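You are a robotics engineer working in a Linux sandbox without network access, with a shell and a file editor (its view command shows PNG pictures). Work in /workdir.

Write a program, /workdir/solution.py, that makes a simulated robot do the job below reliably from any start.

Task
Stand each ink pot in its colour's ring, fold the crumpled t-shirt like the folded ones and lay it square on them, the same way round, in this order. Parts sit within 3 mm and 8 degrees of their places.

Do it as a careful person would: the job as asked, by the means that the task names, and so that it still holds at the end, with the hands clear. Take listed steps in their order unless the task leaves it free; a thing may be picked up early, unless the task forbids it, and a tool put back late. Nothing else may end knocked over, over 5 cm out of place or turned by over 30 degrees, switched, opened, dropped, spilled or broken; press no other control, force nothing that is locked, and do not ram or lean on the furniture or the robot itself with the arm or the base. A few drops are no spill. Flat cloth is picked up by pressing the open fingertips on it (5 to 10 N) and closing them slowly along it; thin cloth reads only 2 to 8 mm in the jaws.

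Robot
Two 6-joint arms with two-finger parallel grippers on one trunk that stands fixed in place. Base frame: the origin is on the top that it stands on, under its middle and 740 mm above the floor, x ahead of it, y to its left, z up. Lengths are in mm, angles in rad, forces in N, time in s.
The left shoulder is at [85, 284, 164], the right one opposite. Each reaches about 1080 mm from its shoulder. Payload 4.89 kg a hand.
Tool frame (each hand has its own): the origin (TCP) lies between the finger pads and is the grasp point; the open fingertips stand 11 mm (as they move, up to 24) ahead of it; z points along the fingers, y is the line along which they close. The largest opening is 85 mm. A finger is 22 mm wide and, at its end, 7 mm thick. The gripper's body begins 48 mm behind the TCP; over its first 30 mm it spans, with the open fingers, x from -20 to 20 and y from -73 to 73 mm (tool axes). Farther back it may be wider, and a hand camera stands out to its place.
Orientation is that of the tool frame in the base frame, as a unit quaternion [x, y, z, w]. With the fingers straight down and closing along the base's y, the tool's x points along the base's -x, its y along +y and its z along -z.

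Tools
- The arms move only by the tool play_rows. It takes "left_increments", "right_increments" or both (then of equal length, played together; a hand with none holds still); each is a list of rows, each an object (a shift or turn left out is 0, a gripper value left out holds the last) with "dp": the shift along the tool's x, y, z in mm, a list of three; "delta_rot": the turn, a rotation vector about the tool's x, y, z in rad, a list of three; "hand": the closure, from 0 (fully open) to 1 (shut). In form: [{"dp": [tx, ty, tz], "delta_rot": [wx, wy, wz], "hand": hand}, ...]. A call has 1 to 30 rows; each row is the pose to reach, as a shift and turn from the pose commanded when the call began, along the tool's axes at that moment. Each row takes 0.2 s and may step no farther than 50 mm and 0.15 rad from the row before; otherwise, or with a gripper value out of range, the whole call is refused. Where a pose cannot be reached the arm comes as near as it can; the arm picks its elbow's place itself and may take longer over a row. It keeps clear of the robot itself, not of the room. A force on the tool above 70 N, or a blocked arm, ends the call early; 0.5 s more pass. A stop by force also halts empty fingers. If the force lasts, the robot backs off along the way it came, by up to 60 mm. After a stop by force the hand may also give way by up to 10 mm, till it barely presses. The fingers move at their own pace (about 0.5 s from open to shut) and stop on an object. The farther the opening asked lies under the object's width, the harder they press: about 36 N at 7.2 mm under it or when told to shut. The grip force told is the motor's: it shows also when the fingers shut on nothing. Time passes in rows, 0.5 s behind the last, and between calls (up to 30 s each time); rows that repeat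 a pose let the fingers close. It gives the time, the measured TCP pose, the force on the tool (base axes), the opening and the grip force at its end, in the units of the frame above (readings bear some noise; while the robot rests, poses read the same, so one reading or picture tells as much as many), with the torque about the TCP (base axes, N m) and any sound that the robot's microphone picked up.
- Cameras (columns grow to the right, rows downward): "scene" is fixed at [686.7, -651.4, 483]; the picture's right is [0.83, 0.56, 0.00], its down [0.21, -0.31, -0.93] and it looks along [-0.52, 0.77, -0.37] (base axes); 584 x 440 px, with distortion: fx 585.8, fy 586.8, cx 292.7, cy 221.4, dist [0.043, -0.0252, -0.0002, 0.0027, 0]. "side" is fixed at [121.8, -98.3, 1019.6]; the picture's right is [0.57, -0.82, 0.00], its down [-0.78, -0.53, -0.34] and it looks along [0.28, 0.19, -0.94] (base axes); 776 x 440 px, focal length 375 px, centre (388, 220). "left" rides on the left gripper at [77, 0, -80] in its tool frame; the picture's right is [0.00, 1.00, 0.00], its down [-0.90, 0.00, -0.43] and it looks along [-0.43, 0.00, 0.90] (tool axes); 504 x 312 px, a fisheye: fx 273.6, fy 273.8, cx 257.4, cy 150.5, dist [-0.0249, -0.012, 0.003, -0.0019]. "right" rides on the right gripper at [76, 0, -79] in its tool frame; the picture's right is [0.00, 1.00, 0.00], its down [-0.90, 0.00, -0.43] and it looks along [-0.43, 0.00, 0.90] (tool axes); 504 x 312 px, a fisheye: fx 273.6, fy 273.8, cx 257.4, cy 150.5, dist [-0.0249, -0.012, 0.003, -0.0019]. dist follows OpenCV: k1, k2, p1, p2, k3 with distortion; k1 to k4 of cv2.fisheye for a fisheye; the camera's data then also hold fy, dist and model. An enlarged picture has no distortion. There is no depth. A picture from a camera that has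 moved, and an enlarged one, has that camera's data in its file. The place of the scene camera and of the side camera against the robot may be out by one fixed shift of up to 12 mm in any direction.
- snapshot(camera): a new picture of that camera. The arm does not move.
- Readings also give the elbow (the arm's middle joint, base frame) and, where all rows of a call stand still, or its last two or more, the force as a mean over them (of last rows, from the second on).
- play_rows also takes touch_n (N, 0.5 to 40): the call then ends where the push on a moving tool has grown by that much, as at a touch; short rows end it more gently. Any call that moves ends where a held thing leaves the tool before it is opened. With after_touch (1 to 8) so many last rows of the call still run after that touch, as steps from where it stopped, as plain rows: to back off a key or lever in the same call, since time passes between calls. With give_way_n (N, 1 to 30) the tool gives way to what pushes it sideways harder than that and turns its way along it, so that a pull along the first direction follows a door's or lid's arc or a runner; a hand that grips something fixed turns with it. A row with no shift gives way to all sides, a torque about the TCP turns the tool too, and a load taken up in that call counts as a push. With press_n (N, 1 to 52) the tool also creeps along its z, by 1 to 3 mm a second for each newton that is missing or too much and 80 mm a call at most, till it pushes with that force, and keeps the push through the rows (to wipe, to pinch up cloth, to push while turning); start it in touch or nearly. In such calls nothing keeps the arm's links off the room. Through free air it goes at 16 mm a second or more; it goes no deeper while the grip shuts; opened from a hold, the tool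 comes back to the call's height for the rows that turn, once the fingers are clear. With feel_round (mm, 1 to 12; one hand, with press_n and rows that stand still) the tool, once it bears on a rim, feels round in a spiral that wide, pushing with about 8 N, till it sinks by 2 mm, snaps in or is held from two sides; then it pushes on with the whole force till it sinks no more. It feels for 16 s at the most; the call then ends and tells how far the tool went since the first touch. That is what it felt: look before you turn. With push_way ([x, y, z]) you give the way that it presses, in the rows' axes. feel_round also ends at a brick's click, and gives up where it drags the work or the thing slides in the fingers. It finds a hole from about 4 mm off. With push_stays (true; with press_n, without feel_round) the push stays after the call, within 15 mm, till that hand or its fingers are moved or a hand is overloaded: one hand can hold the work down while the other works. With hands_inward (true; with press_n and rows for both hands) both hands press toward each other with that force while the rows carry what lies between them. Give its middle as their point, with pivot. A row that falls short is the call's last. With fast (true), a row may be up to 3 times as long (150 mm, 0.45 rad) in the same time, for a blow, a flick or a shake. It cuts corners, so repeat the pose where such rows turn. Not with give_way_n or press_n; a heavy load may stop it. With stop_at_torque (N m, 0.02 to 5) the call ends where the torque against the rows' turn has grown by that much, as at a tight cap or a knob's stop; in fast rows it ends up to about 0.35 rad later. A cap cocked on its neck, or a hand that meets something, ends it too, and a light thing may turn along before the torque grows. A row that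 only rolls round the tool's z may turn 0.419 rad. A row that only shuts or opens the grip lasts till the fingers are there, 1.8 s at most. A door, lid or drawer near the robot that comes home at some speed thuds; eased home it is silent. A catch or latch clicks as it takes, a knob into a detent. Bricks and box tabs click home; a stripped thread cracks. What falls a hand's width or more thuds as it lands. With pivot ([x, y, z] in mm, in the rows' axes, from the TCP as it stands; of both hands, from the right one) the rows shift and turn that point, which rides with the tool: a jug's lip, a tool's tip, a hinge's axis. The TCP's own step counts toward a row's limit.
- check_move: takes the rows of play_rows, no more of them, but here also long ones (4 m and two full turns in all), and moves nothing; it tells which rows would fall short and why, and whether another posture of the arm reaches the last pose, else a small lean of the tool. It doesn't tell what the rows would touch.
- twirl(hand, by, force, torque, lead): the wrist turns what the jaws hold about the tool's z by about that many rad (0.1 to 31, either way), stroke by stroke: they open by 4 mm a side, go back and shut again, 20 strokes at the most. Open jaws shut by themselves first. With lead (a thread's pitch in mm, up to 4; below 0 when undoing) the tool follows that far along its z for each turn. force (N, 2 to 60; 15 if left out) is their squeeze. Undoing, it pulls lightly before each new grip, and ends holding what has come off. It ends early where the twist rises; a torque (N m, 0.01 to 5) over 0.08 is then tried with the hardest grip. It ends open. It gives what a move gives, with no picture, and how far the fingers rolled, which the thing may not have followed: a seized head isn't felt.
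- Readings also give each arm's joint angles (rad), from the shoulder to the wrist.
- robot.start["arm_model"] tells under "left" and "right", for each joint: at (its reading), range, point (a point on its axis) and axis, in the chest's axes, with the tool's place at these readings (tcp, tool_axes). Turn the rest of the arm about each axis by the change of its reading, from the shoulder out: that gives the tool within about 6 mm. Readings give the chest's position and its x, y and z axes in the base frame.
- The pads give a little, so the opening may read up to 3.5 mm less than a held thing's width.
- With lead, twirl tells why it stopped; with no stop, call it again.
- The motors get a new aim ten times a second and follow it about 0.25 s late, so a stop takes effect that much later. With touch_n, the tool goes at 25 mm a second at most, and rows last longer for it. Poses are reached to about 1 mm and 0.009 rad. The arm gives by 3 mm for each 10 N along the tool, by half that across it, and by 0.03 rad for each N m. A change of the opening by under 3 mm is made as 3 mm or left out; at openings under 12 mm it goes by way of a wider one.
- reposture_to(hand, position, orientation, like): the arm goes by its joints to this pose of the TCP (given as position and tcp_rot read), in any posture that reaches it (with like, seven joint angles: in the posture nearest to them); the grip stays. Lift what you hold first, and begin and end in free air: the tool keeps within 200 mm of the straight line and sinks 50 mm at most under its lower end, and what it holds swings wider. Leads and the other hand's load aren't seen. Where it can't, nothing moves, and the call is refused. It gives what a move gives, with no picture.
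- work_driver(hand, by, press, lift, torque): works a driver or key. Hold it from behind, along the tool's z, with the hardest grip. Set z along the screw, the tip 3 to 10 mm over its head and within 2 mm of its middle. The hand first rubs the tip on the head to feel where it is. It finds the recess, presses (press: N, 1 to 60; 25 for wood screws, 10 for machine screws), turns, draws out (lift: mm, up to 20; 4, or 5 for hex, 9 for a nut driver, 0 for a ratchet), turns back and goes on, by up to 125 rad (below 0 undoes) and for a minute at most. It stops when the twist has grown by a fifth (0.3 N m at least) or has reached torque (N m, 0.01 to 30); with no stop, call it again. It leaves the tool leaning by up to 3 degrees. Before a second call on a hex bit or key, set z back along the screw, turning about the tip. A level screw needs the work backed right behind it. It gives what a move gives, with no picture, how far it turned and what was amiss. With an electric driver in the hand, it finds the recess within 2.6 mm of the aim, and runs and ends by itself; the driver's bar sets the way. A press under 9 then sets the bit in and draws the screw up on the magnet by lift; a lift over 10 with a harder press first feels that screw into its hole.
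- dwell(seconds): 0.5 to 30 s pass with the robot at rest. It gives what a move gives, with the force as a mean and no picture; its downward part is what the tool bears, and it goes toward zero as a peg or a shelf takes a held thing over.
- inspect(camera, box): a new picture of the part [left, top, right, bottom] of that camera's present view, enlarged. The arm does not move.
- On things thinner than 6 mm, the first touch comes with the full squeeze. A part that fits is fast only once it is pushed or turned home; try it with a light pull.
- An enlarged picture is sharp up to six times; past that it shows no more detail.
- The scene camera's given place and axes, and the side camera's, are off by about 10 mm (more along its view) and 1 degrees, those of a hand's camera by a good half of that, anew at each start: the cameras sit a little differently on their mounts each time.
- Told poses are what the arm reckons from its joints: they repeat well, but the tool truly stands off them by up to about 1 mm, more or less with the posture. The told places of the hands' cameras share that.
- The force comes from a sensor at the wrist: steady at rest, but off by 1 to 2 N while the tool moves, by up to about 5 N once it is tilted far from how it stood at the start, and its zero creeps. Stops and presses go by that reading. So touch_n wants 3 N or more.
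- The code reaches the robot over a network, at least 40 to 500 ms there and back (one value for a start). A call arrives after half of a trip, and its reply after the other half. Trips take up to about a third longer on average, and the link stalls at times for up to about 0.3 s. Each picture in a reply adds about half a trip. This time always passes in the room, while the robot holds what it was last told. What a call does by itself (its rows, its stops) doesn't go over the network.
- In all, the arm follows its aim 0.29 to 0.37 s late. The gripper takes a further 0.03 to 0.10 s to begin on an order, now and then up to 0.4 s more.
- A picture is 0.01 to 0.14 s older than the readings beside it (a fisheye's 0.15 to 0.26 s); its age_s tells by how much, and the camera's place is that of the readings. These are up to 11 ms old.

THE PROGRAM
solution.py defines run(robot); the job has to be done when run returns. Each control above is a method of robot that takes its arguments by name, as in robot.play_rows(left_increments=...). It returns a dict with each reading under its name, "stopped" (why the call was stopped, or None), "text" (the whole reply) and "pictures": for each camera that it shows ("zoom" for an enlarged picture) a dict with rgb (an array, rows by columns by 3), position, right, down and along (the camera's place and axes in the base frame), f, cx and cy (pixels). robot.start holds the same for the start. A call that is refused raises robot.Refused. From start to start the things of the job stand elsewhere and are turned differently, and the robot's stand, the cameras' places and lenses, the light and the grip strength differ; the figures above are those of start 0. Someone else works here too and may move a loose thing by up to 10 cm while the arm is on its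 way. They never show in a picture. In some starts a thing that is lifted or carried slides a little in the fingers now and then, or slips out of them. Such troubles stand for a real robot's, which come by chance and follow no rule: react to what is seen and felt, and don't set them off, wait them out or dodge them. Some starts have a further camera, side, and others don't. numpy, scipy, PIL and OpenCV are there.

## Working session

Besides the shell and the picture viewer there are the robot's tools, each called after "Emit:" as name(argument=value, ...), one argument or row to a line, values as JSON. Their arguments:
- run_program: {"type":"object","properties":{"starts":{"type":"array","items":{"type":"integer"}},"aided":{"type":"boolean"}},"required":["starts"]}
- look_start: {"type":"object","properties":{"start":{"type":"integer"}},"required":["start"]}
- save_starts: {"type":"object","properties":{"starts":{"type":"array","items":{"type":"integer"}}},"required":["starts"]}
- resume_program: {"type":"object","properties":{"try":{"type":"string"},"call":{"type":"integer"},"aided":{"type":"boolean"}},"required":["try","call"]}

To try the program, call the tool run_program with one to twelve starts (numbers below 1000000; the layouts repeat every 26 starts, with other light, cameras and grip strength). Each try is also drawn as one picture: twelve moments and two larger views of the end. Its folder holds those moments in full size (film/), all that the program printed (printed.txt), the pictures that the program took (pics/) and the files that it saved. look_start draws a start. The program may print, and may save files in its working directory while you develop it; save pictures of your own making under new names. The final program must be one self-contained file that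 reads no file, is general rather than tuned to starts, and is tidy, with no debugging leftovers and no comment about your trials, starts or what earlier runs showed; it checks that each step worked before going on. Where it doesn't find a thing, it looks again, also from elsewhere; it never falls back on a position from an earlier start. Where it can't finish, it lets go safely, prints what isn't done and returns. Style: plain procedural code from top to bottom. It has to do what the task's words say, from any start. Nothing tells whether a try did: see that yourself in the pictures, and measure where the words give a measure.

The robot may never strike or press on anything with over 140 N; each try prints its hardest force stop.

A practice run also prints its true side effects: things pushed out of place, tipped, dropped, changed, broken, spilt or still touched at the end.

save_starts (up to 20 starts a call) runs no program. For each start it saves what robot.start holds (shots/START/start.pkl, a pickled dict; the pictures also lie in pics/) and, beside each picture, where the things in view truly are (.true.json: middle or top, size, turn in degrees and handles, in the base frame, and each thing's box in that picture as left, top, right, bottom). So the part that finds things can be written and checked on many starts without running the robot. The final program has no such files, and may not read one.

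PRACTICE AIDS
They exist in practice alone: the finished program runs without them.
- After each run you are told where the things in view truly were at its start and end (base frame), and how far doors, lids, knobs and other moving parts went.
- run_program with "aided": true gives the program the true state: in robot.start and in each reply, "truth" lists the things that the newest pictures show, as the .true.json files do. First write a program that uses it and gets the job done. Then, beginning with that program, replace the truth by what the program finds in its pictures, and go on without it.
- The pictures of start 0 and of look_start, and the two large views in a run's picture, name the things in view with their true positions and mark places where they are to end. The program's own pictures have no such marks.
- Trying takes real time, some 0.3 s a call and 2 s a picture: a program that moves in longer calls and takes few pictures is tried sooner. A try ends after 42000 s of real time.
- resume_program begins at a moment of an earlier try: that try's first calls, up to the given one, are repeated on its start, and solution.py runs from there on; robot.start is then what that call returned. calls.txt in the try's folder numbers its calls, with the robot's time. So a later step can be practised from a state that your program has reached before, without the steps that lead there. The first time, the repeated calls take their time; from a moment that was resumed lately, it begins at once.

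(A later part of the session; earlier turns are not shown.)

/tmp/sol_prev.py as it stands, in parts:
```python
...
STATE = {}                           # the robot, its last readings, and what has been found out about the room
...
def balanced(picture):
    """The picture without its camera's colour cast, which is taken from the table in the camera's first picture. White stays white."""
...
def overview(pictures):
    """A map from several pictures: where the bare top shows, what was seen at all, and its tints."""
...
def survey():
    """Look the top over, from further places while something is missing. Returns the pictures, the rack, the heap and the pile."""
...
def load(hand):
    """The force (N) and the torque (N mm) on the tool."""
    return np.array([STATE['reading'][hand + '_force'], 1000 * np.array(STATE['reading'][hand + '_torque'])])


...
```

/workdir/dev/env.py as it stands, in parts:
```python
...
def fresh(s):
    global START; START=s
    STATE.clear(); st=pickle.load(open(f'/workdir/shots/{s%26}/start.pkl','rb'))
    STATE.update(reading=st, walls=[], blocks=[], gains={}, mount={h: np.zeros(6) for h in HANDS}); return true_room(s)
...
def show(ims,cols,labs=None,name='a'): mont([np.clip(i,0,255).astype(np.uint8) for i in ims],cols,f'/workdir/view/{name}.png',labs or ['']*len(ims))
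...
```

View /workdir/runs/050_start352/film.png

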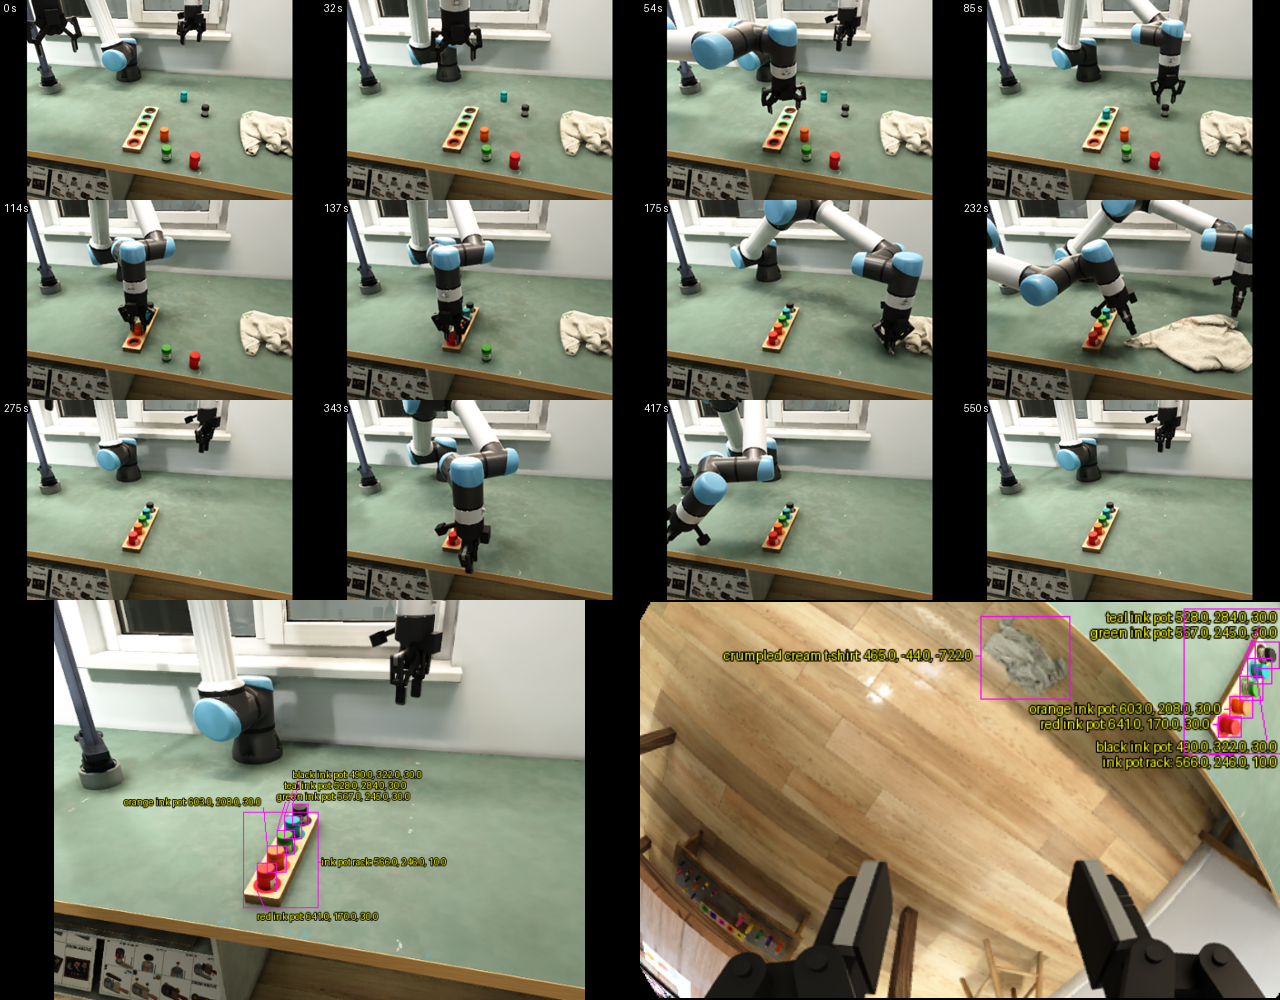

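```bash
cd /workdir && ls dev && cat dev/devlib.py | head -90 && cat src/30_see.py
```

```text
b1.py
b32.py
b35.py
b36.py
b37.py
b38.py
b39.py
b40.py
balls.npy
base0.py
brief.sh
brute.py
build.sh
cam0.py
caps.py
devlib.py
devlib_old.py
e1.py
e2.py
e3.py
ends.py
ends2.py
env.py
fake.py
fake_old.py
fitballs.py
fl.sh
g1.py
heap.npy
hits.py
kin.py
kin0.py
m.py
mont.py
o.py
opt1.py
places.py
plan0.py
probe_gen.py
probe_run.py
probes.pkl
r33.py
r34.py
release.sh
release41.py
release42.py
resume.py
show.sh
stages.py
stages2.py
strip.py
t1.py
t2.py
t_bal.py
t_cast.py
t_hue.py
t_hue2.py
t_mask.py
t_pots.py
t_ring.py
t_survey.py
tops.py
x1.py
x2.py
x3.py
x4.py
x44.py
x45.py
x46.py
x48.py
x5.py
x6.py
x7.py
x8.py

import os, time, pickle, json, threading
START = int(os.getcwd().split('start')[-1].split('_')[0]) if 'start' in os.getcwd() else 0
T0 = time.time()
def fmt(x):
    if isinstance(x, dict): return {k: fmt(v) for k, v in x.items()}
    if isinstance(x, (list, tuple)): return [fmt(v) for v in x]
    return np.round(np.asarray(x, float), 1).tolist() if isinstance(x, (np.ndarray, np.floating, float)) else x
def log(*a):
    with open('log.txt', 'a') as f: print(*[fmt(x) for x in a], file=f)
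def _bark():
    log('WATCHDOG'); os._exit(3)
_dog = threading.Timer(float(os.environ.get('DOG', 9000)), _bark); _dog.daemon = True; _dog.start()
def log_call(paths, first, options):
    r = STATE['reading']; STATE['ncall'] = STATE.get('ncall', 0) + 1
    err = {h: np.linalg.norm(pose(h)[0]-paths[h][:first+30][-1][0]) for h in paths}
    log(f"  #{STATE['ncall']} t={r['time_s']} real={time.time()-T0:.0f} rows={len(next(iter(paths.values())))}", options or '',
        *[f"{h[0]}:{np.round(pose(h)[0]).astype(int).tolist()} e={err[h]:.0f} F={np.round(r[h+'_force'],1).tolist()} {r.get(h+'_torque') if options else ''} w={width(h)}" for h in paths], (r['stopped'] or '')[:80], r.get('sound') or '')
    if max(err.values()) > 10 and not options.get('press_n') and not options.get('touch_n'):
        log('  TEXT', r['text'][:200].replace('\n', ' | '), '...', r['text'][-400:].replace('\n', ' | '))
        pickle.dump((paths, {k: v for k, v in r.items() if k != 'pictures'}), open(f"short{STATE['ncall']}.pkl", 'wb'))
def note_truth(r):
    for t in r.get('truth') or []: STATE.setdefault('truth', {})[t['name']] = t
def note_picture(p, reply):
    STATE['ncall'] = STATE.get('ncall', 0) + 1; note_truth(reply)
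    os.makedirs('my', exist_ok=True); STATE['nkeep'] = STATE.get('nkeep', 0) + 1
    n = f"my/{STATE['nkeep']:03d}_{STATE.get('tag', 'pic')}"
    cv2.imwrite(n + '.png', p['rgb'][:, :, ::-1])
    pickle.dump((p, {k: v for k, v in STATE['reading'].items() if k not in ('pictures', 'arm_model')}, dict(STATE.get('truth', {}))), open(n + '.pkl', 'wb'))
    log('  pic', n, 'call', STATE['ncall'])
def tag(t): STATE['tag'] = t
def true_shirt(tag=''):
    t = STATE.get('truth', {}).get('crumpled cream t-shirt')
    if t: log(tag, 'TRUTH', {k: np.round(v).astype(int).tolist() if isinstance(v, list) else v for k, v in t.items() if k not in ('name', 'box', 'corners')})
def true_at(name):
    t = STATE.get('truth', {}).get(name)
    return None if t is None else np.array(t['centre'])
def dev_scene(t='mid', cam='scene'):
    r = STATE['robot'].snapshot(camera=cam); note_truth(r); STATE['ncall'] += 1
    os.makedirs('my', exist_ok=True); STATE['nkeep'] = STATE.get('nkeep', 0) + 1
    cv2.imwrite(f"my/{STATE['nkeep']:03d}_{t}.png", r['pictures'][cam]['rgb'][:, :, ::-1])
RACK_AT = {0:(377,-175,0),1:(285,-36,45),2:(532,211,45),3:(327,-325,0),5:(327,-225,0),9:(214,-107,45),11:(532,211,45),12:(567,246,45),14:(567,246,45),15:(532,211,45),16:(567,246,45),21:(532,211,45),22:(277,-175,0),23:(377,-275,0),24:(327,-225,0),25:(327,-225,0)}
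def table_frame(s=None):
    x, y, a = RACK_AT.get((START if s is None else s) % 26, RACK_AT[0])
    return frame(place(frame((x, y), -a), -377, 175), -a)
def true_room(s=None):
    T = table_frame(s); U, V = direction(T[2]), direction(T[2] + 90)
    STATE['walls'] = [(np.array([-1., 0]), 235.), (-U, -U @ place(T, -235, 0)[:2]), (V, V @ place(T, 0, 825)[:2])]
    return T
def variant():
    for f in ([] if 'V' in os.environ else sorted(os.listdir('/workdir/queue'))):
        try: os.rename('/workdir/queue/' + f, 'variant_' + f)
        except OSError: continue
        log('VARIANT', f, time.strftime('%H:%M:%S')); return f
    return os.environ.get('V', 'A')
def dev_pot(p):
    P = [np.array(t['centre']) for n, t in STATE.get('truth', {}).items() if n.endswith(' ink pot')]
    return None if p is None or not P else min((q[:2] - p for q in P), key=np.linalg.norm)
def dev_outline(p, patch, z):
    if patch is None: return
    im = p['rgb'][:, :, ::-1].copy(); im[p['clear'] == 0] //= 2
    for x, y in project(p, np.c_[patch['outline'], np.full(len(patch['outline']), z)])[::2]: cv2.circle(im, (int(round(x)), int(round(y))), 0, (255, 0, 255))
    cv2.imwrite(f"my/{STATE['nkeep']:03d}_{STATE.get('tag')}_o.jpg", im)
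def dev_keep(**kw):
    K = STATE.setdefault('kept', {}); K.update(kw)
    pickle.dump((dict(K), {k: v for k, v in STATE.items() if k in ('walls', 'blocks', 'edges', 'mount', 'rack', 'ncall', 'nkeep')}), open(f"keep{STATE['ncall']}.pkl", 'wb')); log('KEPT at call', STATE['ncall'])
def why_room(paths):
    B = {}
    for h in HANDS:
        p, R = zip(*paths.get(h, [pose(h)])); balls, room = arm_balls(h, p, R); B[h] = balls; m = balls[:, 2:]; k = balls[:, 2:FINGER_BALLS]
        parts = dict(joint=room, table=(k[..., 2] - k[..., 3]).min(1) + 12, self=gap_between(balls[:, WRIST_BALLS:], balls[:, :9]), trunk=gap_between(m, TRUNK_BALLS))
        parts.update({f'wall{j}': ((lambda g: g if n[0] > -.3 else np.minimum(g - 25, np.hypot(np.maximum(g - 72, 0), np.maximum(abs(m[..., 2] - 222) - 25, 0))))(l - m[..., :2] @ n) - m[..., 3]).min(1) + 6 for j, (n, l) in enumerate(STATE['walls'])})
        parts.update({f'block{j}': (np.hypot(outside(k, F, half), np.maximum(k[..., 2] - top, 0)) - k[..., 3]).min(1) + 12 for j, (F, half, top) in enumerate(STATE['blocks'])})
        low = {k: (int(v.min()), int(v.argmin()), p[v.argmin()].round().tolist()) for k, v in parts.items() if v.min() < 20}
        low and log('      why', h, len(p), low)
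    g = gap_between(B['left'], B['right']); g.min() < 20 and log('      why arms', g.min(), int(g.argmin()))
DEVOPT = dict(skip=set(), offsets={})
def dev_skip(what): return what in DEVOPT['skip']
def dev_offset(k): return np.array(DEVOPT['offsets'].pop(k, (0., 0.)))
def dev_end(pile):
    if not DEVOPT.get('end'): return
    best = None
    for yaw in pile[2] + np.array([-90, 90, -60, -120, 180]):
        R = down(yaw, 38); p = at(pile, 55) - 270 * (R @ [-0.43, 0, 0.9]) - R @ [77., 0, -80]
        if room_alone('left', p, R)[0] > 20:
            try: travel_alone('left', (p, R), opening=OPENING)
            except GiveUp: return
            tag('endside'); take('left', [110, 50, 400, 260]); return
def dev_topple(hands, colours, pots, heap):
    done = []


# ---------------------------------------------------------------- pictures

MOUNT_PLAY = np.array([5, 5, 5, 0.6, 0.6, 0.6])       # how far a hand's camera may sit off its told place (mm) and axes (degrees)
TOP_TINT = np.array([-0.185, -0.115])                 # the table's green under white light, see tints()


def project(picture, points):
    """Pixels (column, row) at which these points show."""
    d = np.asarray(points, float) - picture['position']
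    x, y, z = d @ picture['right'], d @ picture['down'], d @ picture['along']
    if picture.get('model') == 'fisheye':
        k, r = picture['dist'], np.hypot(x, y) + 1e-9
        t = np.minimum(np.arctan2(r, z), 1.35)
        scale = t * (1 + k[0] * t ** 2 + k[1] * t ** 4 + k[2] * t ** 6 + k[3] * t ** 8) / r
    else:
        scale = 1 / np.maximum(z, 1.)
    return np.stack([picture['cx'] + picture['f'] * x * scale, picture['cy'] + picture.get('fy', picture['f']) * y * scale], -1)


def rays(picture, pixels):
    pixels = np.asarray(pixels, float)
    x = (pixels[..., 0] - picture['cx']) / picture['f']
    y = (pixels[..., 1] - picture['cy']) / picture.get('fy', picture['f'])
    z = np.ones_like(x)
    if picture.get('model') == 'fisheye':
        k, r = picture['dist'], np.hypot(x, y) + 1e-9
        t = r
        for _ in range(8):
            t = r / (1 + k[0] * t ** 2 + k[1] * t ** 4 + k[2] * t ** 6 + k[3] * t ** 8)
        x, y, z = x * np.sin(t) / r, y * np.sin(t) / r, np.cos(t)
    d = x[..., None] * picture['right'] + y[..., None] * picture['down'] + z[..., None] * picture['along']
    return d / np.linalg.norm(d, axis=-1, keepdims=True)


def on_plane(picture, pixels, z):
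    d = rays(picture, pixels)
    return picture['position'] + d * (z - picture['position'][2]) / np.minimum(d[..., 2:], -1e-3)


def mounted(picture, mount):
    """The picture with its camera where it truly sits: `mount` is its shift (mm) and turn (degrees) in the tool's axes."""
    R, told = picture['tool'][1], picture['told']
    turn = R @ Rotation.from_rotvec(np.radians(mount[3:])).as_matrix() @ R.T
    return dict(picture, position=told[0] + R @ mount[:3], right=turn @ told[1], down=turn @ told[2], along=turn @ told[3])


def take(hand, box=None):
    """A picture of that hand's camera (enlarged, with a box), with a mask of what the robot leaves clear in it."""
    robot = STATE['robot']
    reply = robot.snapshot(camera=hand) if box is None else robot.inspect(camera=hand, box=box)
    STATE['reading'] = {**STATE['reading'], **reply}
    picture = reply['pictures'][hand if box is None else 'zoom']
    told = [np.array(picture[key], float) for key in ('position', 'right', 'down', 'along')]
    picture = mounted(dict(picture, told=told, tool=pose(hand), hand=hand), STATE['mount'][hand])
    picture['clear'] = finger_mask(picture, width(hand)) & arm_mask(picture)
    note_picture(picture, reply)  # DEV
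    return balanced(picture)


def box_about(hand, pixel, half):
    """A square about a pixel of that hand's camera, cut to the picture."""
    size = STATE['robot'].start['pictures'][hand]['rgb'].shape[1::-1]
    middle = np.clip(pixel, 0, size)
    return [int(edge) for edge in np.clip([*(middle - half), *(middle + half)], 0, size * 2)]


def balanced(picture):
    """The picture without its camera's colour cast, which is taken from the table in the camera's first picture. White stays white."""
    if picture['hand'] not in STATE['gains']:
        rgb, seen = plan_view(picture, frame((300, picture['position'][1]), 0), np.arange(-150., 150, 4), np.arange(-300., 300, 4), 0.)
        tint = tints(rgb, 1.5)[0][seen]
        red, blue = np.exp(TOP_TINT - tint[tint[:, 0] <= np.percentile(tint[:, 0], 65)].mean(0))
        STATE['gains'][picture['hand']] = np.array([red, 1, blue])
    rgb = picture['rgb']
    return dict(picture, rgb=np.where(rgb.min(2, keepdims=True) > 246, rgb, np.minimum(rgb * STATE['gains'][picture['hand']] + 0.5, 255)).astype(np.uint8))


def arm_mask(picture):
    height, breadth = picture['rgb'].shape[:2]
    d = rays(picture, np.dstack(np.meshgrid(np.arange(1, breadth, 3), np.arange(1, height, 3))))
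    balls = np.vstack([TRUNK_BALLS + [0, 0, 0, 15]] + [arm_balls(hand, *pose(hand))[0][0, :16 if hand == picture['hand'] else None] for hand in HANDS])
    toward = balls[:, :3] - picture['position']
    hidden = (d @ toward.T > np.sqrt(np.maximum((toward ** 2).sum(1) - (balls[:, 3] + 10) ** 2, 0))).any(2)
    return cv2.resize((~hidden).astype(np.uint8), (breadth, height), interpolation=cv2.INTER_NEAREST)


def finger_mask(picture, opening):
    p, R = picture['tool']
    half, tip = opening / 2, TIP - 13 * (opening / OPENING) ** 2
    clear = np.ones(picture['rgb'].shape[:2], np.uint8)
    for side in (1, -1):
        corners = [(x, side * y, z) for x in (-14, 14) for y, z in ((half - 3, tip + 3), (half + 13, tip + 3), (half + 26, -28), (half - 3, -28))]
        links = [(x, side * y, z) for x in (-22, 22) for y, z in ((half + 30, tip - 38), (half - 5, tip - 42), (0, -55), (0, -85), (80, -85))]
        for part in (corners, links):
            pixels = np.clip(project(picture, p + np.array(part) @ R.T), -5000, 5000)
            cv2.fillConvexPoly(clear, cv2.convexHull(pixels.astype(np.int32)), 0)
    return clear


def viewpoint(hand, target, yaw, height, lead=0.):
    """A pose whose camera sees `target` from this far, from as straight above as the arm allows, and what it costs.
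    The picture's lower edge is toward `yaw`; the target shows `lead` degrees above its middle."""
    slants = np.array([0, 10, -10, 20, -20, 30, 40, 50, 60])
    sights = np.array([at(np.sin(slant) * direction(outward(hand, target)), -np.cos(slant)) for slant in np.radians(slants)])
    R = np.array([tilt_to(sight) for sight in sights]) @ down(yaw, lead - 25.5)
    p = at(target, 0) - height * sights - R @ [77., 0., -80.]
    cost = abs(slants) + crowding(room_alone(hand, p, R) - 10)
    return cost.min(), (p[cost.argmin()], R[cost.argmin()])


def plan_view(picture, F, us, vs, z):
    """The picture laid onto the level z (rows along u, columns along v), and where it holds anything."""
    pixels = project(picture, place(F, us[:, None], vs[None], z)).astype(np.float32)
    rgb = cv2.remap(picture['rgb'], pixels[..., 0], pixels[..., 1], cv2.INTER_LINEAR).astype(np.float32)
    return rgb, cv2.remap(picture['clear'], pixels[..., 0], pixels[..., 1], cv2.INTER_NEAREST) > 0


def tints(rgb, blur=1.):
    """Log ratios of red and of blue to green, and the log brightness."""
    logs = np.log(cv2.GaussianBlur(np.asarray(rgb, np.float32), (0, 0), blur) + 6)
    return np.dstack([logs[..., 0] - logs[..., 1], logs[..., 2] - logs[..., 1]]), logs.mean(2)


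def commonest(tint):
    counts, a, b = np.histogram2d(tint[:, 0], tint[:, 1], 100, [[-1, 1], [-1, 1]])
    i, j = np.unravel_index(ndimage.gaussian_filter(counts, 1.5).argmax(), counts.shape)
    return np.array([a[i], b[j]]) + 0.01


def disc(radius):
    return cv2.getStructuringElement(cv2.MORPH_ELLIPSE, (2 * int(radius) + 1,) * 2)


def opened(mask, radius):
    return cv2.morphologyEx(mask.astype(np.uint8), cv2.MORPH_OPEN, disc(radius)) > 0


def closed(mask, radius):
    return cv2.morphologyEx(mask.astype(np.uint8), cv2.MORPH_CLOSE, disc(radius)) > 0


def bare_mask(tint, seen):
    """Where the green top shows."""
    green = -tint.mean(2)
    likely = seen & (tint[..., 0] < 0.05) & (green > 0.06)
    usual = np.median(green[likely]) if likely.sum() > 0.15 * seen.sum() else -TOP_TINT.mean()
    return seen & (tint[..., 0] < 0.08) & (green > usual / 2) & (green < usual + 0.16)


def cloth_mask(rgb, seen, step):
    """Pale cloth on the green top; doubtful pixels go to the side that no sharp edge parts them from. step: mm a pixel."""
    tint, light = tints(rgb, max(1.5 / step, 0.6))
    green = seen & (tint[..., 0] < -0.12) & (light > 3)
    if not green.any():
        return green
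    table, floor = commonest(tint[green]), np.median(light[green])
    pale = seen & (np.linalg.norm(tint - table, axis=2) > 0.14) & (np.abs(tint - [0.04, -0.07]).max(2) < 0.16) & (light > floor - 0.1)
    if not pale.any():
        return pale
    shaded = pale & (rgb.min(2) < 235)                                 # sun turns cloth white, which says nothing of its tint
    cloth = np.median(tint[shaded if shaded.sum() > 0.03 * pale.sum() else pale], 0)
    along = (tint - table) @ (cloth - table) / np.sum((cloth - table) ** 2)
    apart = np.linalg.norm(tint - cloth, axis=2)
    marks = np.zeros(seen.shape, np.int32)
    marks[opened((along < 0.4) & (np.linalg.norm(tint - table, axis=2) < apart), 4 / step) | opened(apart > 0.25, 11 / step)
          | opened(light < floor - 0.7, 5 / step) | ~seen] = 1
    marks[opened(seen & ((along > 0.85) & (apart < 0.12) & (light > floor - 0.25) | (rgb.min(2) > 246)), 4 / step)] = 2
    flooded = cv2.watershed((255 * np.sqrt(cv2.GaussianBlur(rgb, (0, 0), max(1 / step, 0.5)) / 255)).astype(np.uint8), marks)
    mask = (flooded == 2) | ((flooded < 0) & (along > 0.6) & seen)
    return opened(ndimage.binary_fill_holes(closed(mask, 3 / step)), 4 / step)


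def colour_steps(picture, middle, z, reach):
    """A function that tells how much the colour changes across points of the level z, from `apart` before them to as far behind."""
    offsets = np.arange(-reach, reach, 0.5)
    rgb, seen = plan_view(picture, frame(middle, 0), offsets, offsets, z)
    image = np.sqrt(cv2.GaussianBlur(rgb, (0, 0), 1.2))

    def steps(points, normals, apart):
        cells = [(2 * (points + side * apart * normals - middle[:2] + reach)).astype(np.float32) for side in (1, -1)]
        a, b = [cv2.remap(image, c[..., 1], c[..., 0], cv2.INTER_LINEAR) for c in cells]
        return np.linalg.norm(a - b, axis=-1) * np.minimum(*[cv2.remap(seen.astype(np.uint8), c[..., 1], c[..., 0], cv2.INTER_NEAREST) for c in cells])

    return steps


def nearest_edges(steps, points, normals):
    """How far along its normal the edge near each point lies, and how clear it is (0 to 1)."""
    out = np.arange(-3, 3.01, 0.25)
    profile = steps(points + out[:, None, None] * normals, normals, 1.)
    peak = np.maximum(profile - 0.7 * profile.max(0), 0) + 1e-9
    return out @ peak / peak.sum(0), np.clip(profile.max(0) - 0.4, 0, 1)


def fit_round(picture, guess, circles, reach):
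    """Where an upright round thing stands, from the colour steps along its outline. circles: (radius, z) of its top rim and,
    for a cylinder, of its foot. Looks within `reach` of the guess. Returns the place and the share of the outline that agrees."""
    top, eye = circles[0][1], picture['position']
    steps, normals = colour_steps(picture, guess, top, 60. + reach), direction(np.arange(0, 360, 6))

    def outline(middle):
        rims = np.array([eye[:2] + (middle + radius * normals - eye[:2]) * (eye[2] - top) / (eye[2] - z) for radius, z in circles])
        return rims[(rims * normals).sum(2).argmax(0), np.arange(len(normals))]

    shifts = place(BASE, *np.meshgrid(*[np.arange(-reach, reach + 0.1, 1.)] * 2))[..., :2].reshape(-1, 2)
    middle = guess[:2] + shifts[np.minimum(steps(outline(guess[:2]) + shifts[:, None], normals, 2.3), 4.).mean(1).argmax()]
    for _ in range(3):
        edge, weight = nearest_edges(steps, outline(middle), normals)
        fit = optimize.least_squares(lambda q: np.r_[weight * (normals @ q[:2] + q[2] - edge), 0.3 * q], np.zeros(3), loss='cauchy', f_scale=0.4).x
        middle = middle + fit[:2]
    log('   round', middle, 'grow', fit[2] * 10, 'share', 100 * np.mean((abs(edge - fit[2]) < 1) & (weight > 0.3)))  # DEV
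    return middle, np.mean((abs(edge - fit[2]) < 1) & (weight > 0.3)) * (1 - max(abs(fit[2]) - 1.5, 0) / 4)
```

```bash
cd /workdir && cut -c1-200 runs/050_start352/log.txt | head -32; grep -l "read_overview" dev/*.py /tmp/*.py
```

```text
   travel room 74.1
  #1 t=2.1 real=2 rows=7  l:[405, 400, 485] e=0 F=[0.1, -0.1, 0.2]  w=85.3 r:[375, -180, 484] e=0 F=[-0.5, 0.0, -0.3]  w=85.3  
  pic my/001_survey call 2
  pic my/002_survey call 3
rack [0.6, None]
patches []
edges [[135.0, 373.4], [-45.0, 435.6]] walls [[180.0, 235.0], [135.0, 373.4]]
   travel room 51.7
  #4 t=8.3 real=14 rows=14  l:[691, 531, 447] e=2 F=[0.1, 0.0, 0.3]  w=85.3 r:[428, -728, 260] e=1 F=[0.4, -0.6, -0.6]  w=85.3  
  pic my/003_survey call 5
rack [0.6, None]
patches [[-0.8, 872.2, 607.5, np.True_], [-0.8, 1159.9, 778.6, np.False_]]
edges [[135.0, 373.4], [-45.0, 429.9]] walls [[180.0, 235.0], [135.0, 373.4]]
   travel room 56.6
  #6 t=12.8 real=24 rows=6  l:[854, 680, 334] e=1 F=[0.0, 0.0, -0.9]  w=85.3 r:[429, -729, 260] e=1 F=[-0.1, -0.4, 0.1]  w=85.3  
  pic my/004_survey call 7
rack [0.6, None]
patches [[-0.7, 873.2, 607.3, np.True_], [-0.9, 1140.0, 818.2, np.True_]]
edges [[45.0, 1564.1], [135.0, 373.4], [-45.0, 427.1]] walls [[180.0, 235.0], [45.0, 1564.1], [135.0, 373.4]]
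   travel room 52.9
  #8 t=19.9 real=32 rows=18  l:[511, 584, 258] e=2 F=[0.1, -0.2, 0.5]  w=85.3 r:[561, -18, 448] e=3 F=[0.1, -0.5, 1.1]  w=85.3  
  pic my/005_survey call 9
rack [0.7, [568.0, 240.0, 140.0]]
patches [[-0.4, 686.6, -315.3, np.False_], [-0.7, 873.2, 607.3, np.True_], [-0.9, 1140.0, 818.2, np.True_], [-0.7, 1335.1, 149.8, np.False_]]
edges [[44.0, 1566.2], [134.0, 387.1]] walls [[180.0, 235.0], [44.0, 1566.2], [134.0, 387.1]]
   travel room 40.2
  #10 t=26.9 real=44 rows=18  l:[616, 223, 460] e=2 F=[-0.1, 0.3, -0.4]  w=85.3 r:[428, -729, 260] e=1 F=[0.2, -0.3, 0.4]  w=85.3  
  pic my/006_survey call 11
rack [1.0, [564.0, 236.0, 136.0]]
patches [[-0.5, 680.9, -332.0, np.False_], [-0.7, 873.2, 607.3, np.True_], [-0.9, 1140.0, 818.2, np.True_], [-0.7, 1335.1, 149.8, np.False_]]
edges [[44.0, 1566.2], [134.0, 387.1]] walls [[180.0, 235.0], [44.0, 1566.2], [134.0, 387.1]]
   travel room 39.8
dev/release41.py
dev/release42.py
dev/t_survey.py
/tmp/a.py
/tmp/c.py
/tmp/d.py
/tmp/e.py
/tmp/s2.py
/tmp/s3.py
/tmp/sol_prev.py
/tmp/t_rack.py
```

```bash
cd /workdir && cat dev/t_survey.py dev/env.py; cat /tmp/s3.py; cat /tmp/ed.py
```

```text
import os; os.environ['QUIET']='1'
exec(open('/workdir/dev/env.py').read())
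rows={r['f']:r for r in pickle.load(open('/tmp/cast.pkl','rb'))}
errs=[]
for run in sorted(glob.glob('/workdir/runs/0[34][0-9]_start*')+glob.glob('/workdir/runs/029_start*')):
    fs=sorted(glob.glob(run+'/my/00[12]_survey.pkl'))
    if len(fs)<2: continue
    s=int(run.split('start')[-1]); T=fresh(s); STATE['walls']=STATE['walls'][:1]
    P=[balanced(pickle.load(open(f,'rb'))[0]) for f in fs]
    for f,p in zip(fs,P):
        if f in rows: errs.append(rows[f]['table'][:2]+np.log(STATE['gains'][p['hand']][[0,2]])-TOP_TINT)
    rack,g=read_overview(P)
    bare,seen,warmth=overview(P)
    rel=[np.median(warmth[seen&(abs(MAP@n-d-90)<60)])-np.median(warmth[bare]) for n,d in STATE['edges']]
    E=[(int(round(wrap(heading(n)-T[2]))),int(d-n@T[:2]),'W' if any(n is w[0] for w in STATE['walls']) else 'f',round(r,2)) for (n,d),r in zip(STATE['edges'],rel)]
    print(run[-12:],s%26,'rack',None if rack is None else int(distance(rack,place(T,377,-175))),[(local(T,m).astype(int).tolist(),bool(w)) for m,w in g],fmt(E) if 0 else [(a,b,c,float(d)) for a,b,c,d in E])
np.set_printoptions(precision=3); print(np.nanpercentile(errs,[0,5,50,95,100],axis=0).T)
"exec this: loads src + devlib into the caller's globals, logs to stdout"
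import os,sys,glob,pickle
os.makedirs('/tmp/e_start0',exist_ok=True); os.chdir('/tmp/e_start0')
for f in sorted(glob.glob('/workdir/src/[0-9]*.py'))+['/workdir/dev/devlib.py']: exec(compile(open(f).read(),f,'exec'))
sys.path.insert(0,'/workdir/dev'); from mont import mont
def log(*a):
    if not os.environ.get('QUIET'): print(*[fmt(x) for x in a])
def fresh(s):
    global START; START=s
    STATE.clear(); st=pickle.load(open(f'/workdir/shots/{s%26}/start.pkl','rb'))
    STATE.update(reading=st, walls=[], blocks=[], gains={}, mount={h: np.zeros(6) for h in HANDS}); return true_room(s)
def pics(pattern):
    return [pickle.load(open(f,'rb'))+(f,) for f in sorted(glob.glob('/workdir/runs/'+pattern))]
def show(ims,cols,labs=None,name='a'): mont([np.clip(i,0,255).astype(np.uint8) for i in ims],cols,f'/workdir/view/{name}.png',labs or ['']*len(ims))
np.set_printoptions(precision=1,suppress=True,linewidth=170)
import json
def raw_pics(run, kinds=('left','right','zoom'), first=0, last=9999):
    "pictures of a release run, as take() gives them (mount ignored)"
    out={}; hand='left'; a=np.radians(25.5); M=np.array([[0,1,0],[-np.cos(a),0,-np.sin(a)],[-np.sin(a),0,np.cos(a)]]); lastpos={}
    for f in sorted(glob.glob(f'/workdir/runs/{run}/pics/*.json')):
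        n,kind=os.path.basename(f)[:-5].split('_'); n=int(n)
        if n==0 or kind not in ('left','right','zoom'): continue
        p={k:(np.array(v) if isinstance(v,list) else v) for k,v in json.load(open(f)).items()}
        if not (n<=3 or first<=n<=last and kind in kinds): continue
        p['rgb']=cv2.imread(f[:-5]+'.png')[:,:,::-1].copy()
        if kind!='zoom':
            hand=kind; R=Rotation.from_matrix(np.c_[p['right'],p['down'],p['along']]@M).as_matrix(); p['tool']=(p['position']-R@[76.5,0,-79.5],R); p['hand']=hand
            o=other_hand(hand); STATE['reading']=dict(STATE['reading'])
            for h,(q,r) in ((hand,p['tool']),(o,rest_pose(o))): STATE['reading'].update({h+'_position':q,h+'_tcp_rot':Rotation.from_matrix(r).as_quat()})
            p['clear']=finger_mask(p,85)&arm_mask(p)
        else: p['hand']=os.environ.get('ZH','left'); p['clear']=np.ones(p['rgb'].shape[:2],np.uint8)
        out[n]=balanced(p)
    return out
exec(open('/workdir/dev/env.py').read())
LOG=[]
def log(*a): LOG.append(a)
def one(name,s,ps):
    T=table_frame(s); STATE['edges']=[]; STATE['walls']=[(np.array([-1., 0.]), 235.)]; LOG.clear()
    rack,g=read_overview(ps,0.4); R=[a for a in LOG if a[0]=='rack'][0][1]; P=[a for a in LOG if a[0]=='patches'][0][1]
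    gr=[]
    for p in ps:
        rgb,seen=plan_view(p,BASE,MAP_X,MAP_Y,5.); t=tints(rgb,.8)[0]; green=-t.mean(2); q=local(T,MAP); near=np.linalg.norm(MAP-p['position'][:2],axis=2)<800
        tab=seen&near&(q[...,0]>-200)&(q[...,0]<550)&(q[...,1]<800)&(q[...,1]>-900); wall=seen&near&(q[...,1]>860)
        gr.append((int(100*np.percentile(green[tab],25)) if tab.sum()>500 else None,int(100*np.percentile(green[wall],85)) if wall.sum()>500 else None))
    print(name,len(ps),'rack',round(R[0],2),None if rack is None else int(distance(rack,place(T,377,-175))),[(local(T,p[1:3]).round().astype(int).tolist(),round(-p[0],2),int(p[3]),round(p[4],1)) for p in P],gr,flush=True)
for s in (291,262):
    fresh(s); P=raw_pics(f'043_start{s}'); ks=sorted(P)
    for n in (2,4,7): one(s,s,[P[k] for k in ks[:n]])
for d in sorted(glob.glob('/workdir/runs/0[34]*/my'))[::-1][:70]:
    fs=sorted(glob.glob(d+'/*survey*.pkl'))
    if not fs or d.split('/')[-2]<'036': continue
    s=int(d.split('start')[1].split('/')[0].split('_')[0]); fresh(s)
    one(d.split('/')[-2],s,[pickle.load(open(f,'rb'))[0] for f in fs])
def edit(p, *pairs):
    s=open(p).read()
    for a,b in pairs:
        assert s.count(a)==1, (p,a,s.count(a))
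        s=s.replace(a,b)
    open(p,'w').write(s)
```

```bash
cd /workdir && cat > /tmp/s5.py <<'E'
exec(open('/workdir/dev/env.py').read())
ims=[]
for s in (352,350):
    fresh(s); STATE['walls']=STATE['walls'][:1]; STATE['edges']=[]
    P=[balanced(pickle.load(open(f,'rb'))[0]) for f in sorted(glob.glob(f'/workdir/runs/050_start{s}/my/*survey.pkl'))]
    print(STATE['gains'])
    ims+= [cv2.resize(p['rgb'],(450,279)) for p in P]
    bare,seen,col=overview(P)
    im=np.dstack([bare*255,seen*128,seen*128]).astype(np.uint8)[::-1,::-1]
    cv2.imwrite(f'/workdir/view/m{s}.png',np.hstack([im,np.clip(128+300*np.dstack([col[...,1],0*col[...,0],col[...,0]]),0,255).astype(np.uint8)[::-1,::-1]]))
show(ims,4)
a=np.vstack([cv2.imread(f'/workdir/view/m{s}.png') for s in (352,350)]); cv2.imwrite('/workdir/view/b.png',a)
E
python3 /tmp/s5.py
```

```text
{'left': array([0.9, 1. , 1.1]), 'right': array([1., 1., 1.])}
{'left': array([1., 1., 1.]), 'right': array([1., 1., 1.])}
```

View /workdir/view/a.png

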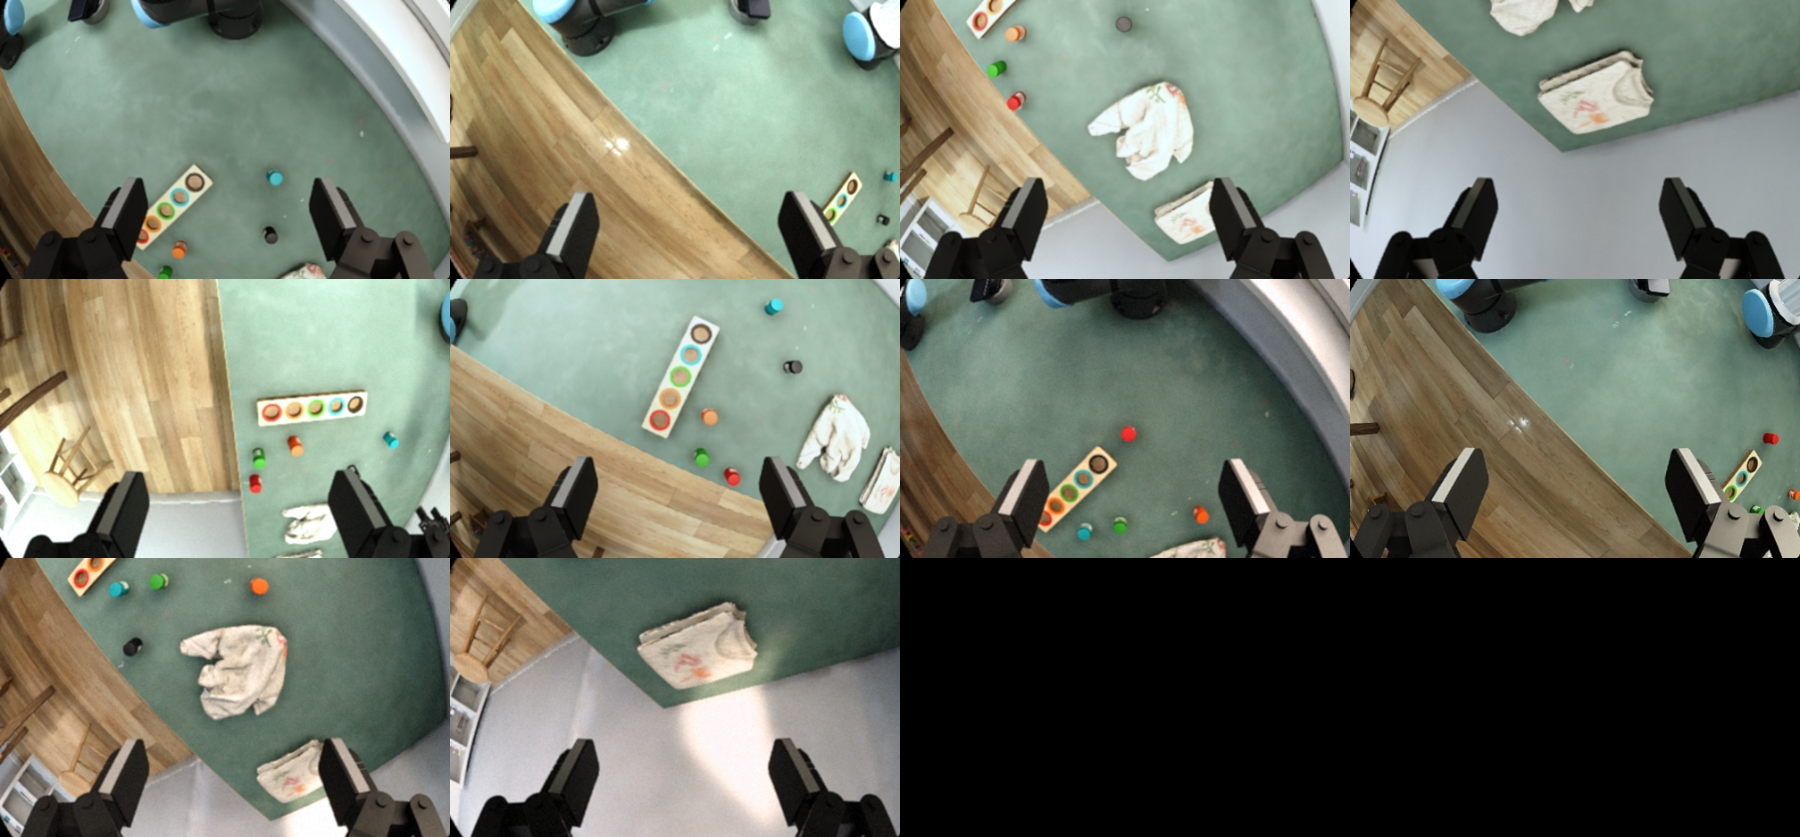

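View /workdir/view/b.png

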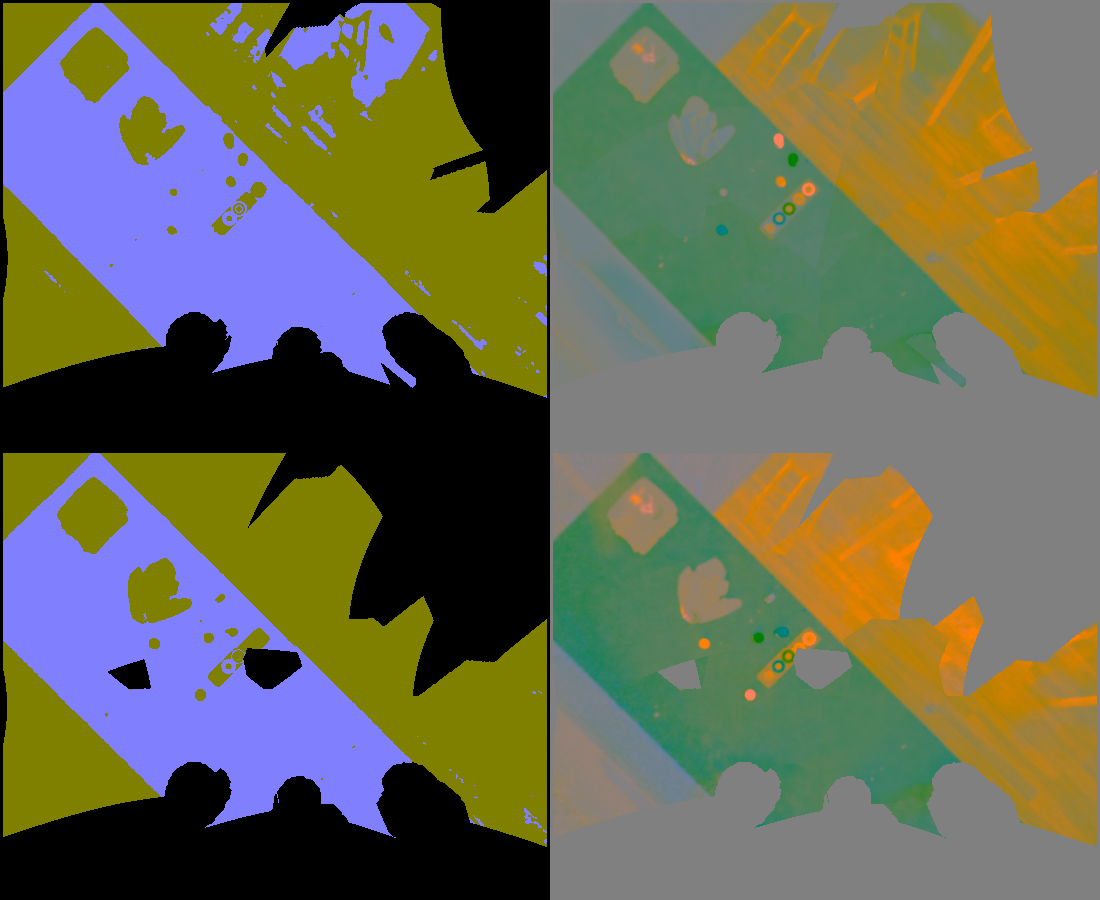

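```bash
cd /workdir && cut -c1-220 runs/050_start339/log.txt | grep -v round | sed -n '/051_ring/,$p' | head -60; python3 - <<'E'
import cv2,numpy as np
a=[cv2.resize(cv2.imread(f'/workdir/runs/050_start339/my/{n}.png'),None,fx=1.6,fy=1.6) for n in ('052_check','059_check')]
cv2.imwrite('/workdir/view/a.png',np.hstack(a))
E
```

```text
  pic my/051_ring call 129
ring 3 [246.6, 1.5] expected [246.5, 1.2] colour off x10 0.7
  #130 t=274.5 real=342 rows=8 {'touch_n': 6} r:[247, 2, 50] e=12 F=[-0.6, 0.1, 1.2] [-0.04, -0.12, 0.05] w=31.5 stopped in row 8 (right hand): the force on the tool changed by as much as was a 
  #131 t=276.2 real=344 rows=3  r:[246, 1, 125] e=1 F=[-0.5, 0.3, -0.6]  w=48.3  
   travel room 42.2
  #132 t=281.8 real=348 rows=23  l:[511, 584, 260] e=0 F=[0.7, -0.5, 0.9]  w=85.3 r:[463, 68, 261] e=1 F=[-1.3, -0.2, 0.1]  w=85.3  
  pic my/052_check call 133
  in ring? 91.2
  in ring? 100.0
  in ring? 0.0
  in ring? 1.9
  in ring? 100.0
  in ring? 100.0
  in ring? 100.0
  in ring? 100.0
  in ring? 0.0
  in ring? 0.0
   travel room 47.0
  #134 t=286.2 real=353 rows=14  l:[511, 584, 260] e=0 F=[0.9, -0.2, 0.3]  w=85.3 r:[312, 12, 304] e=1 F=[0.1, -0.5, -0.1]  w=85.3  
  pic my/053_search call 135
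   travel room 36.2
  #136 t=288.5 real=356 rows=3  l:[511, 584, 260] e=0 F=[1.1, -0.4, 1.0]  w=85.3 r:[204, -56, 290] e=1 F=[-0.2, 0.1, -0.3]  w=85.3  
  pic my/054_search call 137
   travel room 37.5
  #138 t=291.5 real=359 rows=7  l:[512, 585, 260] e=1 F=[0.5, 0.6, 0.8]  w=85.3 r:[437, 130, 303] e=1 F=[-0.4, -0.6, -0.1]  w=85.3  
  pic my/055_search call 139
   travel room 49.5
  #140 t=294.9 real=363 rows=8  l:[511, 584, 260] e=1 F=[0.6, -0.4, 1.3]  w=85.3 r:[378, -196, 304] e=1 F=[0.1, -0.2, -0.7]  w=85.3  
  pic my/056_search call 141
   travel room 49.5
  #142 t=297.6 real=366 rows=5  l:[511, 584, 261] e=1 F=[0.2, -0.2, 0.9]  w=85.3 r:[520, -52, 304] e=1 F=[0.1, -1.2, -0.4]  w=85.3  
  pic my/057_search call 143
   travel room 28.8
  #144 t=300.9 real=369 rows=8  l:[511, 584, 260] e=1 F=[0.1, -0.1, 0.8]  w=85.3 r:[221, 106, 307] e=2 F=[-0.6, 0.3, 0.0]  w=85.3  
  pic my/058_search call 145
lying [] []
   travel room 31.0
  #146 t=305.9 real=375 rows=15  l:[512, 584, 260] e=1 F=[0.4, -0.3, 1.0]  w=85.3 r:[463, 68, 261] e=0 F=[-0.9, -0.5, -0.9]  w=85.3  
  pic my/059_check call 147
  in ring? 95.3
  in ring? 100.0
  in ring? 0.0
  in ring? 3.1
  in ring? 100.0
  in ring? 100.0
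  in ring? 100.0
  in ring? 100.0
  in ring? 0.2
  in ring? 0.2
GAVE UP 1 of the ink pots could not be stood in their rings
  #148 t=307.9 real=378 rows=1  l:[512, 584, 260] e=0 F=[0.8, -0.1, 0.9]  w=60.5 r:[463, 68, 261] e=0 F=[-0.7, -0.2, -0.5]  w=60.5  
  #149 t=309.0 real=379 rows=1  l:[512, 584, 260] e=0 F=[0.7, -0.2, 1.1]  w=60.5 r:[463, 68, 261] e=0 F=[-0.9, 0.0, -0.6]  w=60.5  
```

View /workdir/view/a.png

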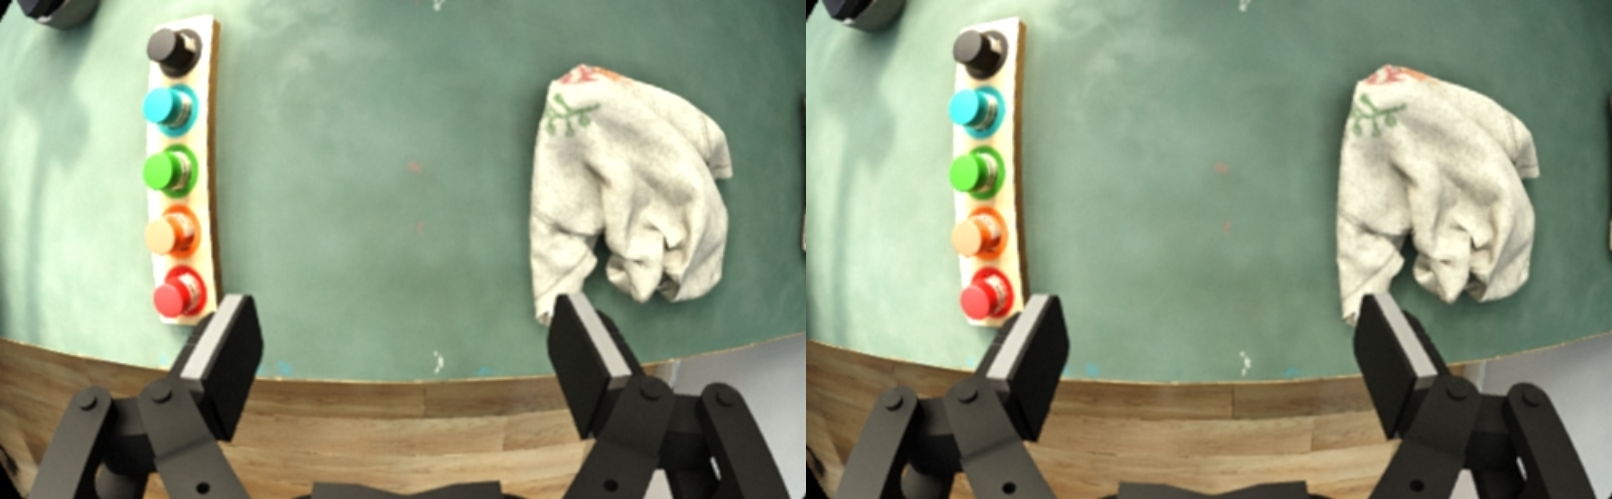

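```bash
cd /workdir && cut -c1-220 runs/050_start339/log.txt | sed -n '/052_check/,/053_search/p' | head -30; cat dev/ends2.py; ls runs/050_start340/my | grep -v pkl | tail -25 | tr '\n' ' '
```

```text
  pic my/052_check call 133
  in ring? 91.2
  in ring? 100.0
  in ring? 0.0
  in ring? 1.9
   round [322.4, -73.3] grow -3.3 share 60.0
  in ring? 100.0
  in ring? 100.0
  in ring? 100.0
  in ring? 100.0
  in ring? 0.0
  in ring? 0.0
   round [209.6, 39.6] grow -5.5 share 93.3
   travel room 47.0
  #134 t=286.2 real=353 rows=14  l:[511, 584, 260] e=0 F=[0.9, -0.2, 0.3]  w=85.3 r:[312, 12, 304] e=1 F=[0.1, -0.5, -0.1]  w=85.3  
  pic my/053_search call 135
import os; os.environ['QUIET']='1'
exec(open('/workdir/dev/env.py').read())
ims=[];labs=[]
for s in map(int,sys.argv[2:]):
    run=f'{sys.argv[1]}_start{s}'; T=fresh(s); U=direction(T[2]); STATE['edges']=[(U,U@place(T,570,0)[:2])]+STATE['walls'][1:]
    Z=[int(os.path.basename(f)[:3]) for f in sorted(glob.glob(f'/workdir/runs/{run}/pics/*zoom.json'))]
    P=raw_pics(run,('zoom',),Z[-3]); pile=frame(place(T,362,615),T[2]+181)
    bare=[n for n in Z[-3:-1] if distance(on_plane(P[n],[P[n]['cx'],P[n]['cy']],40),pile)<120]
    F,half=find_pile(cloth_patch([P[bare[-1]]],pile,38)) if bare else (pile,np.array([108.,90]))
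    p=P[Z[-1]]; A=cloth_patch([p],pile,56); q=local(F,A['points'])
    us=np.arange(-150,150,.8); vs=np.arange(-125,125,.8); im,_=plan_view(p,F,us[::-1],vs[::-1],56); im=np.ascontiguousarray(im)
    for g,c in ((0,(0,255,0)),(25,(255,0,255))): cv2.rectangle(im,(int((125-half[1]-g)/.8),int((150-half[0]-g)/.8)),(int((125+half[1]+g)/.8),int((150+half[0]+g)/.8)),c)
    print(s,'pile',2*half,'beyond its edges: far',-q[:,0].min()-half[0],'collar',q[:,0].max()-half[0],'sides',-q[:,1].min()-half[1],q[:,1].max()-half[1])
    ims.append(im); labs.append(str(s))
show(ims,4 if len(ims)<9 else 5,labs,'b')
042_pile_o.jpg 043_side.png 044_side.png 044_side_o.jpg 045_side.png 046_side.png 046_side_o.jpg 047_side.png 048_side.png 048_side_o.jpg 049_pile.png 049_pile_o.jpg 050_shift.png 051_shift.png 051_shift_o.jpg 052_half.png 053_half.png 053_half_o.jpg 054_packet.png 055_end.png 055_end_o.jpg 056_return.png 056_return_o.jpg 057_return.png 057_return_o.jpg 
```

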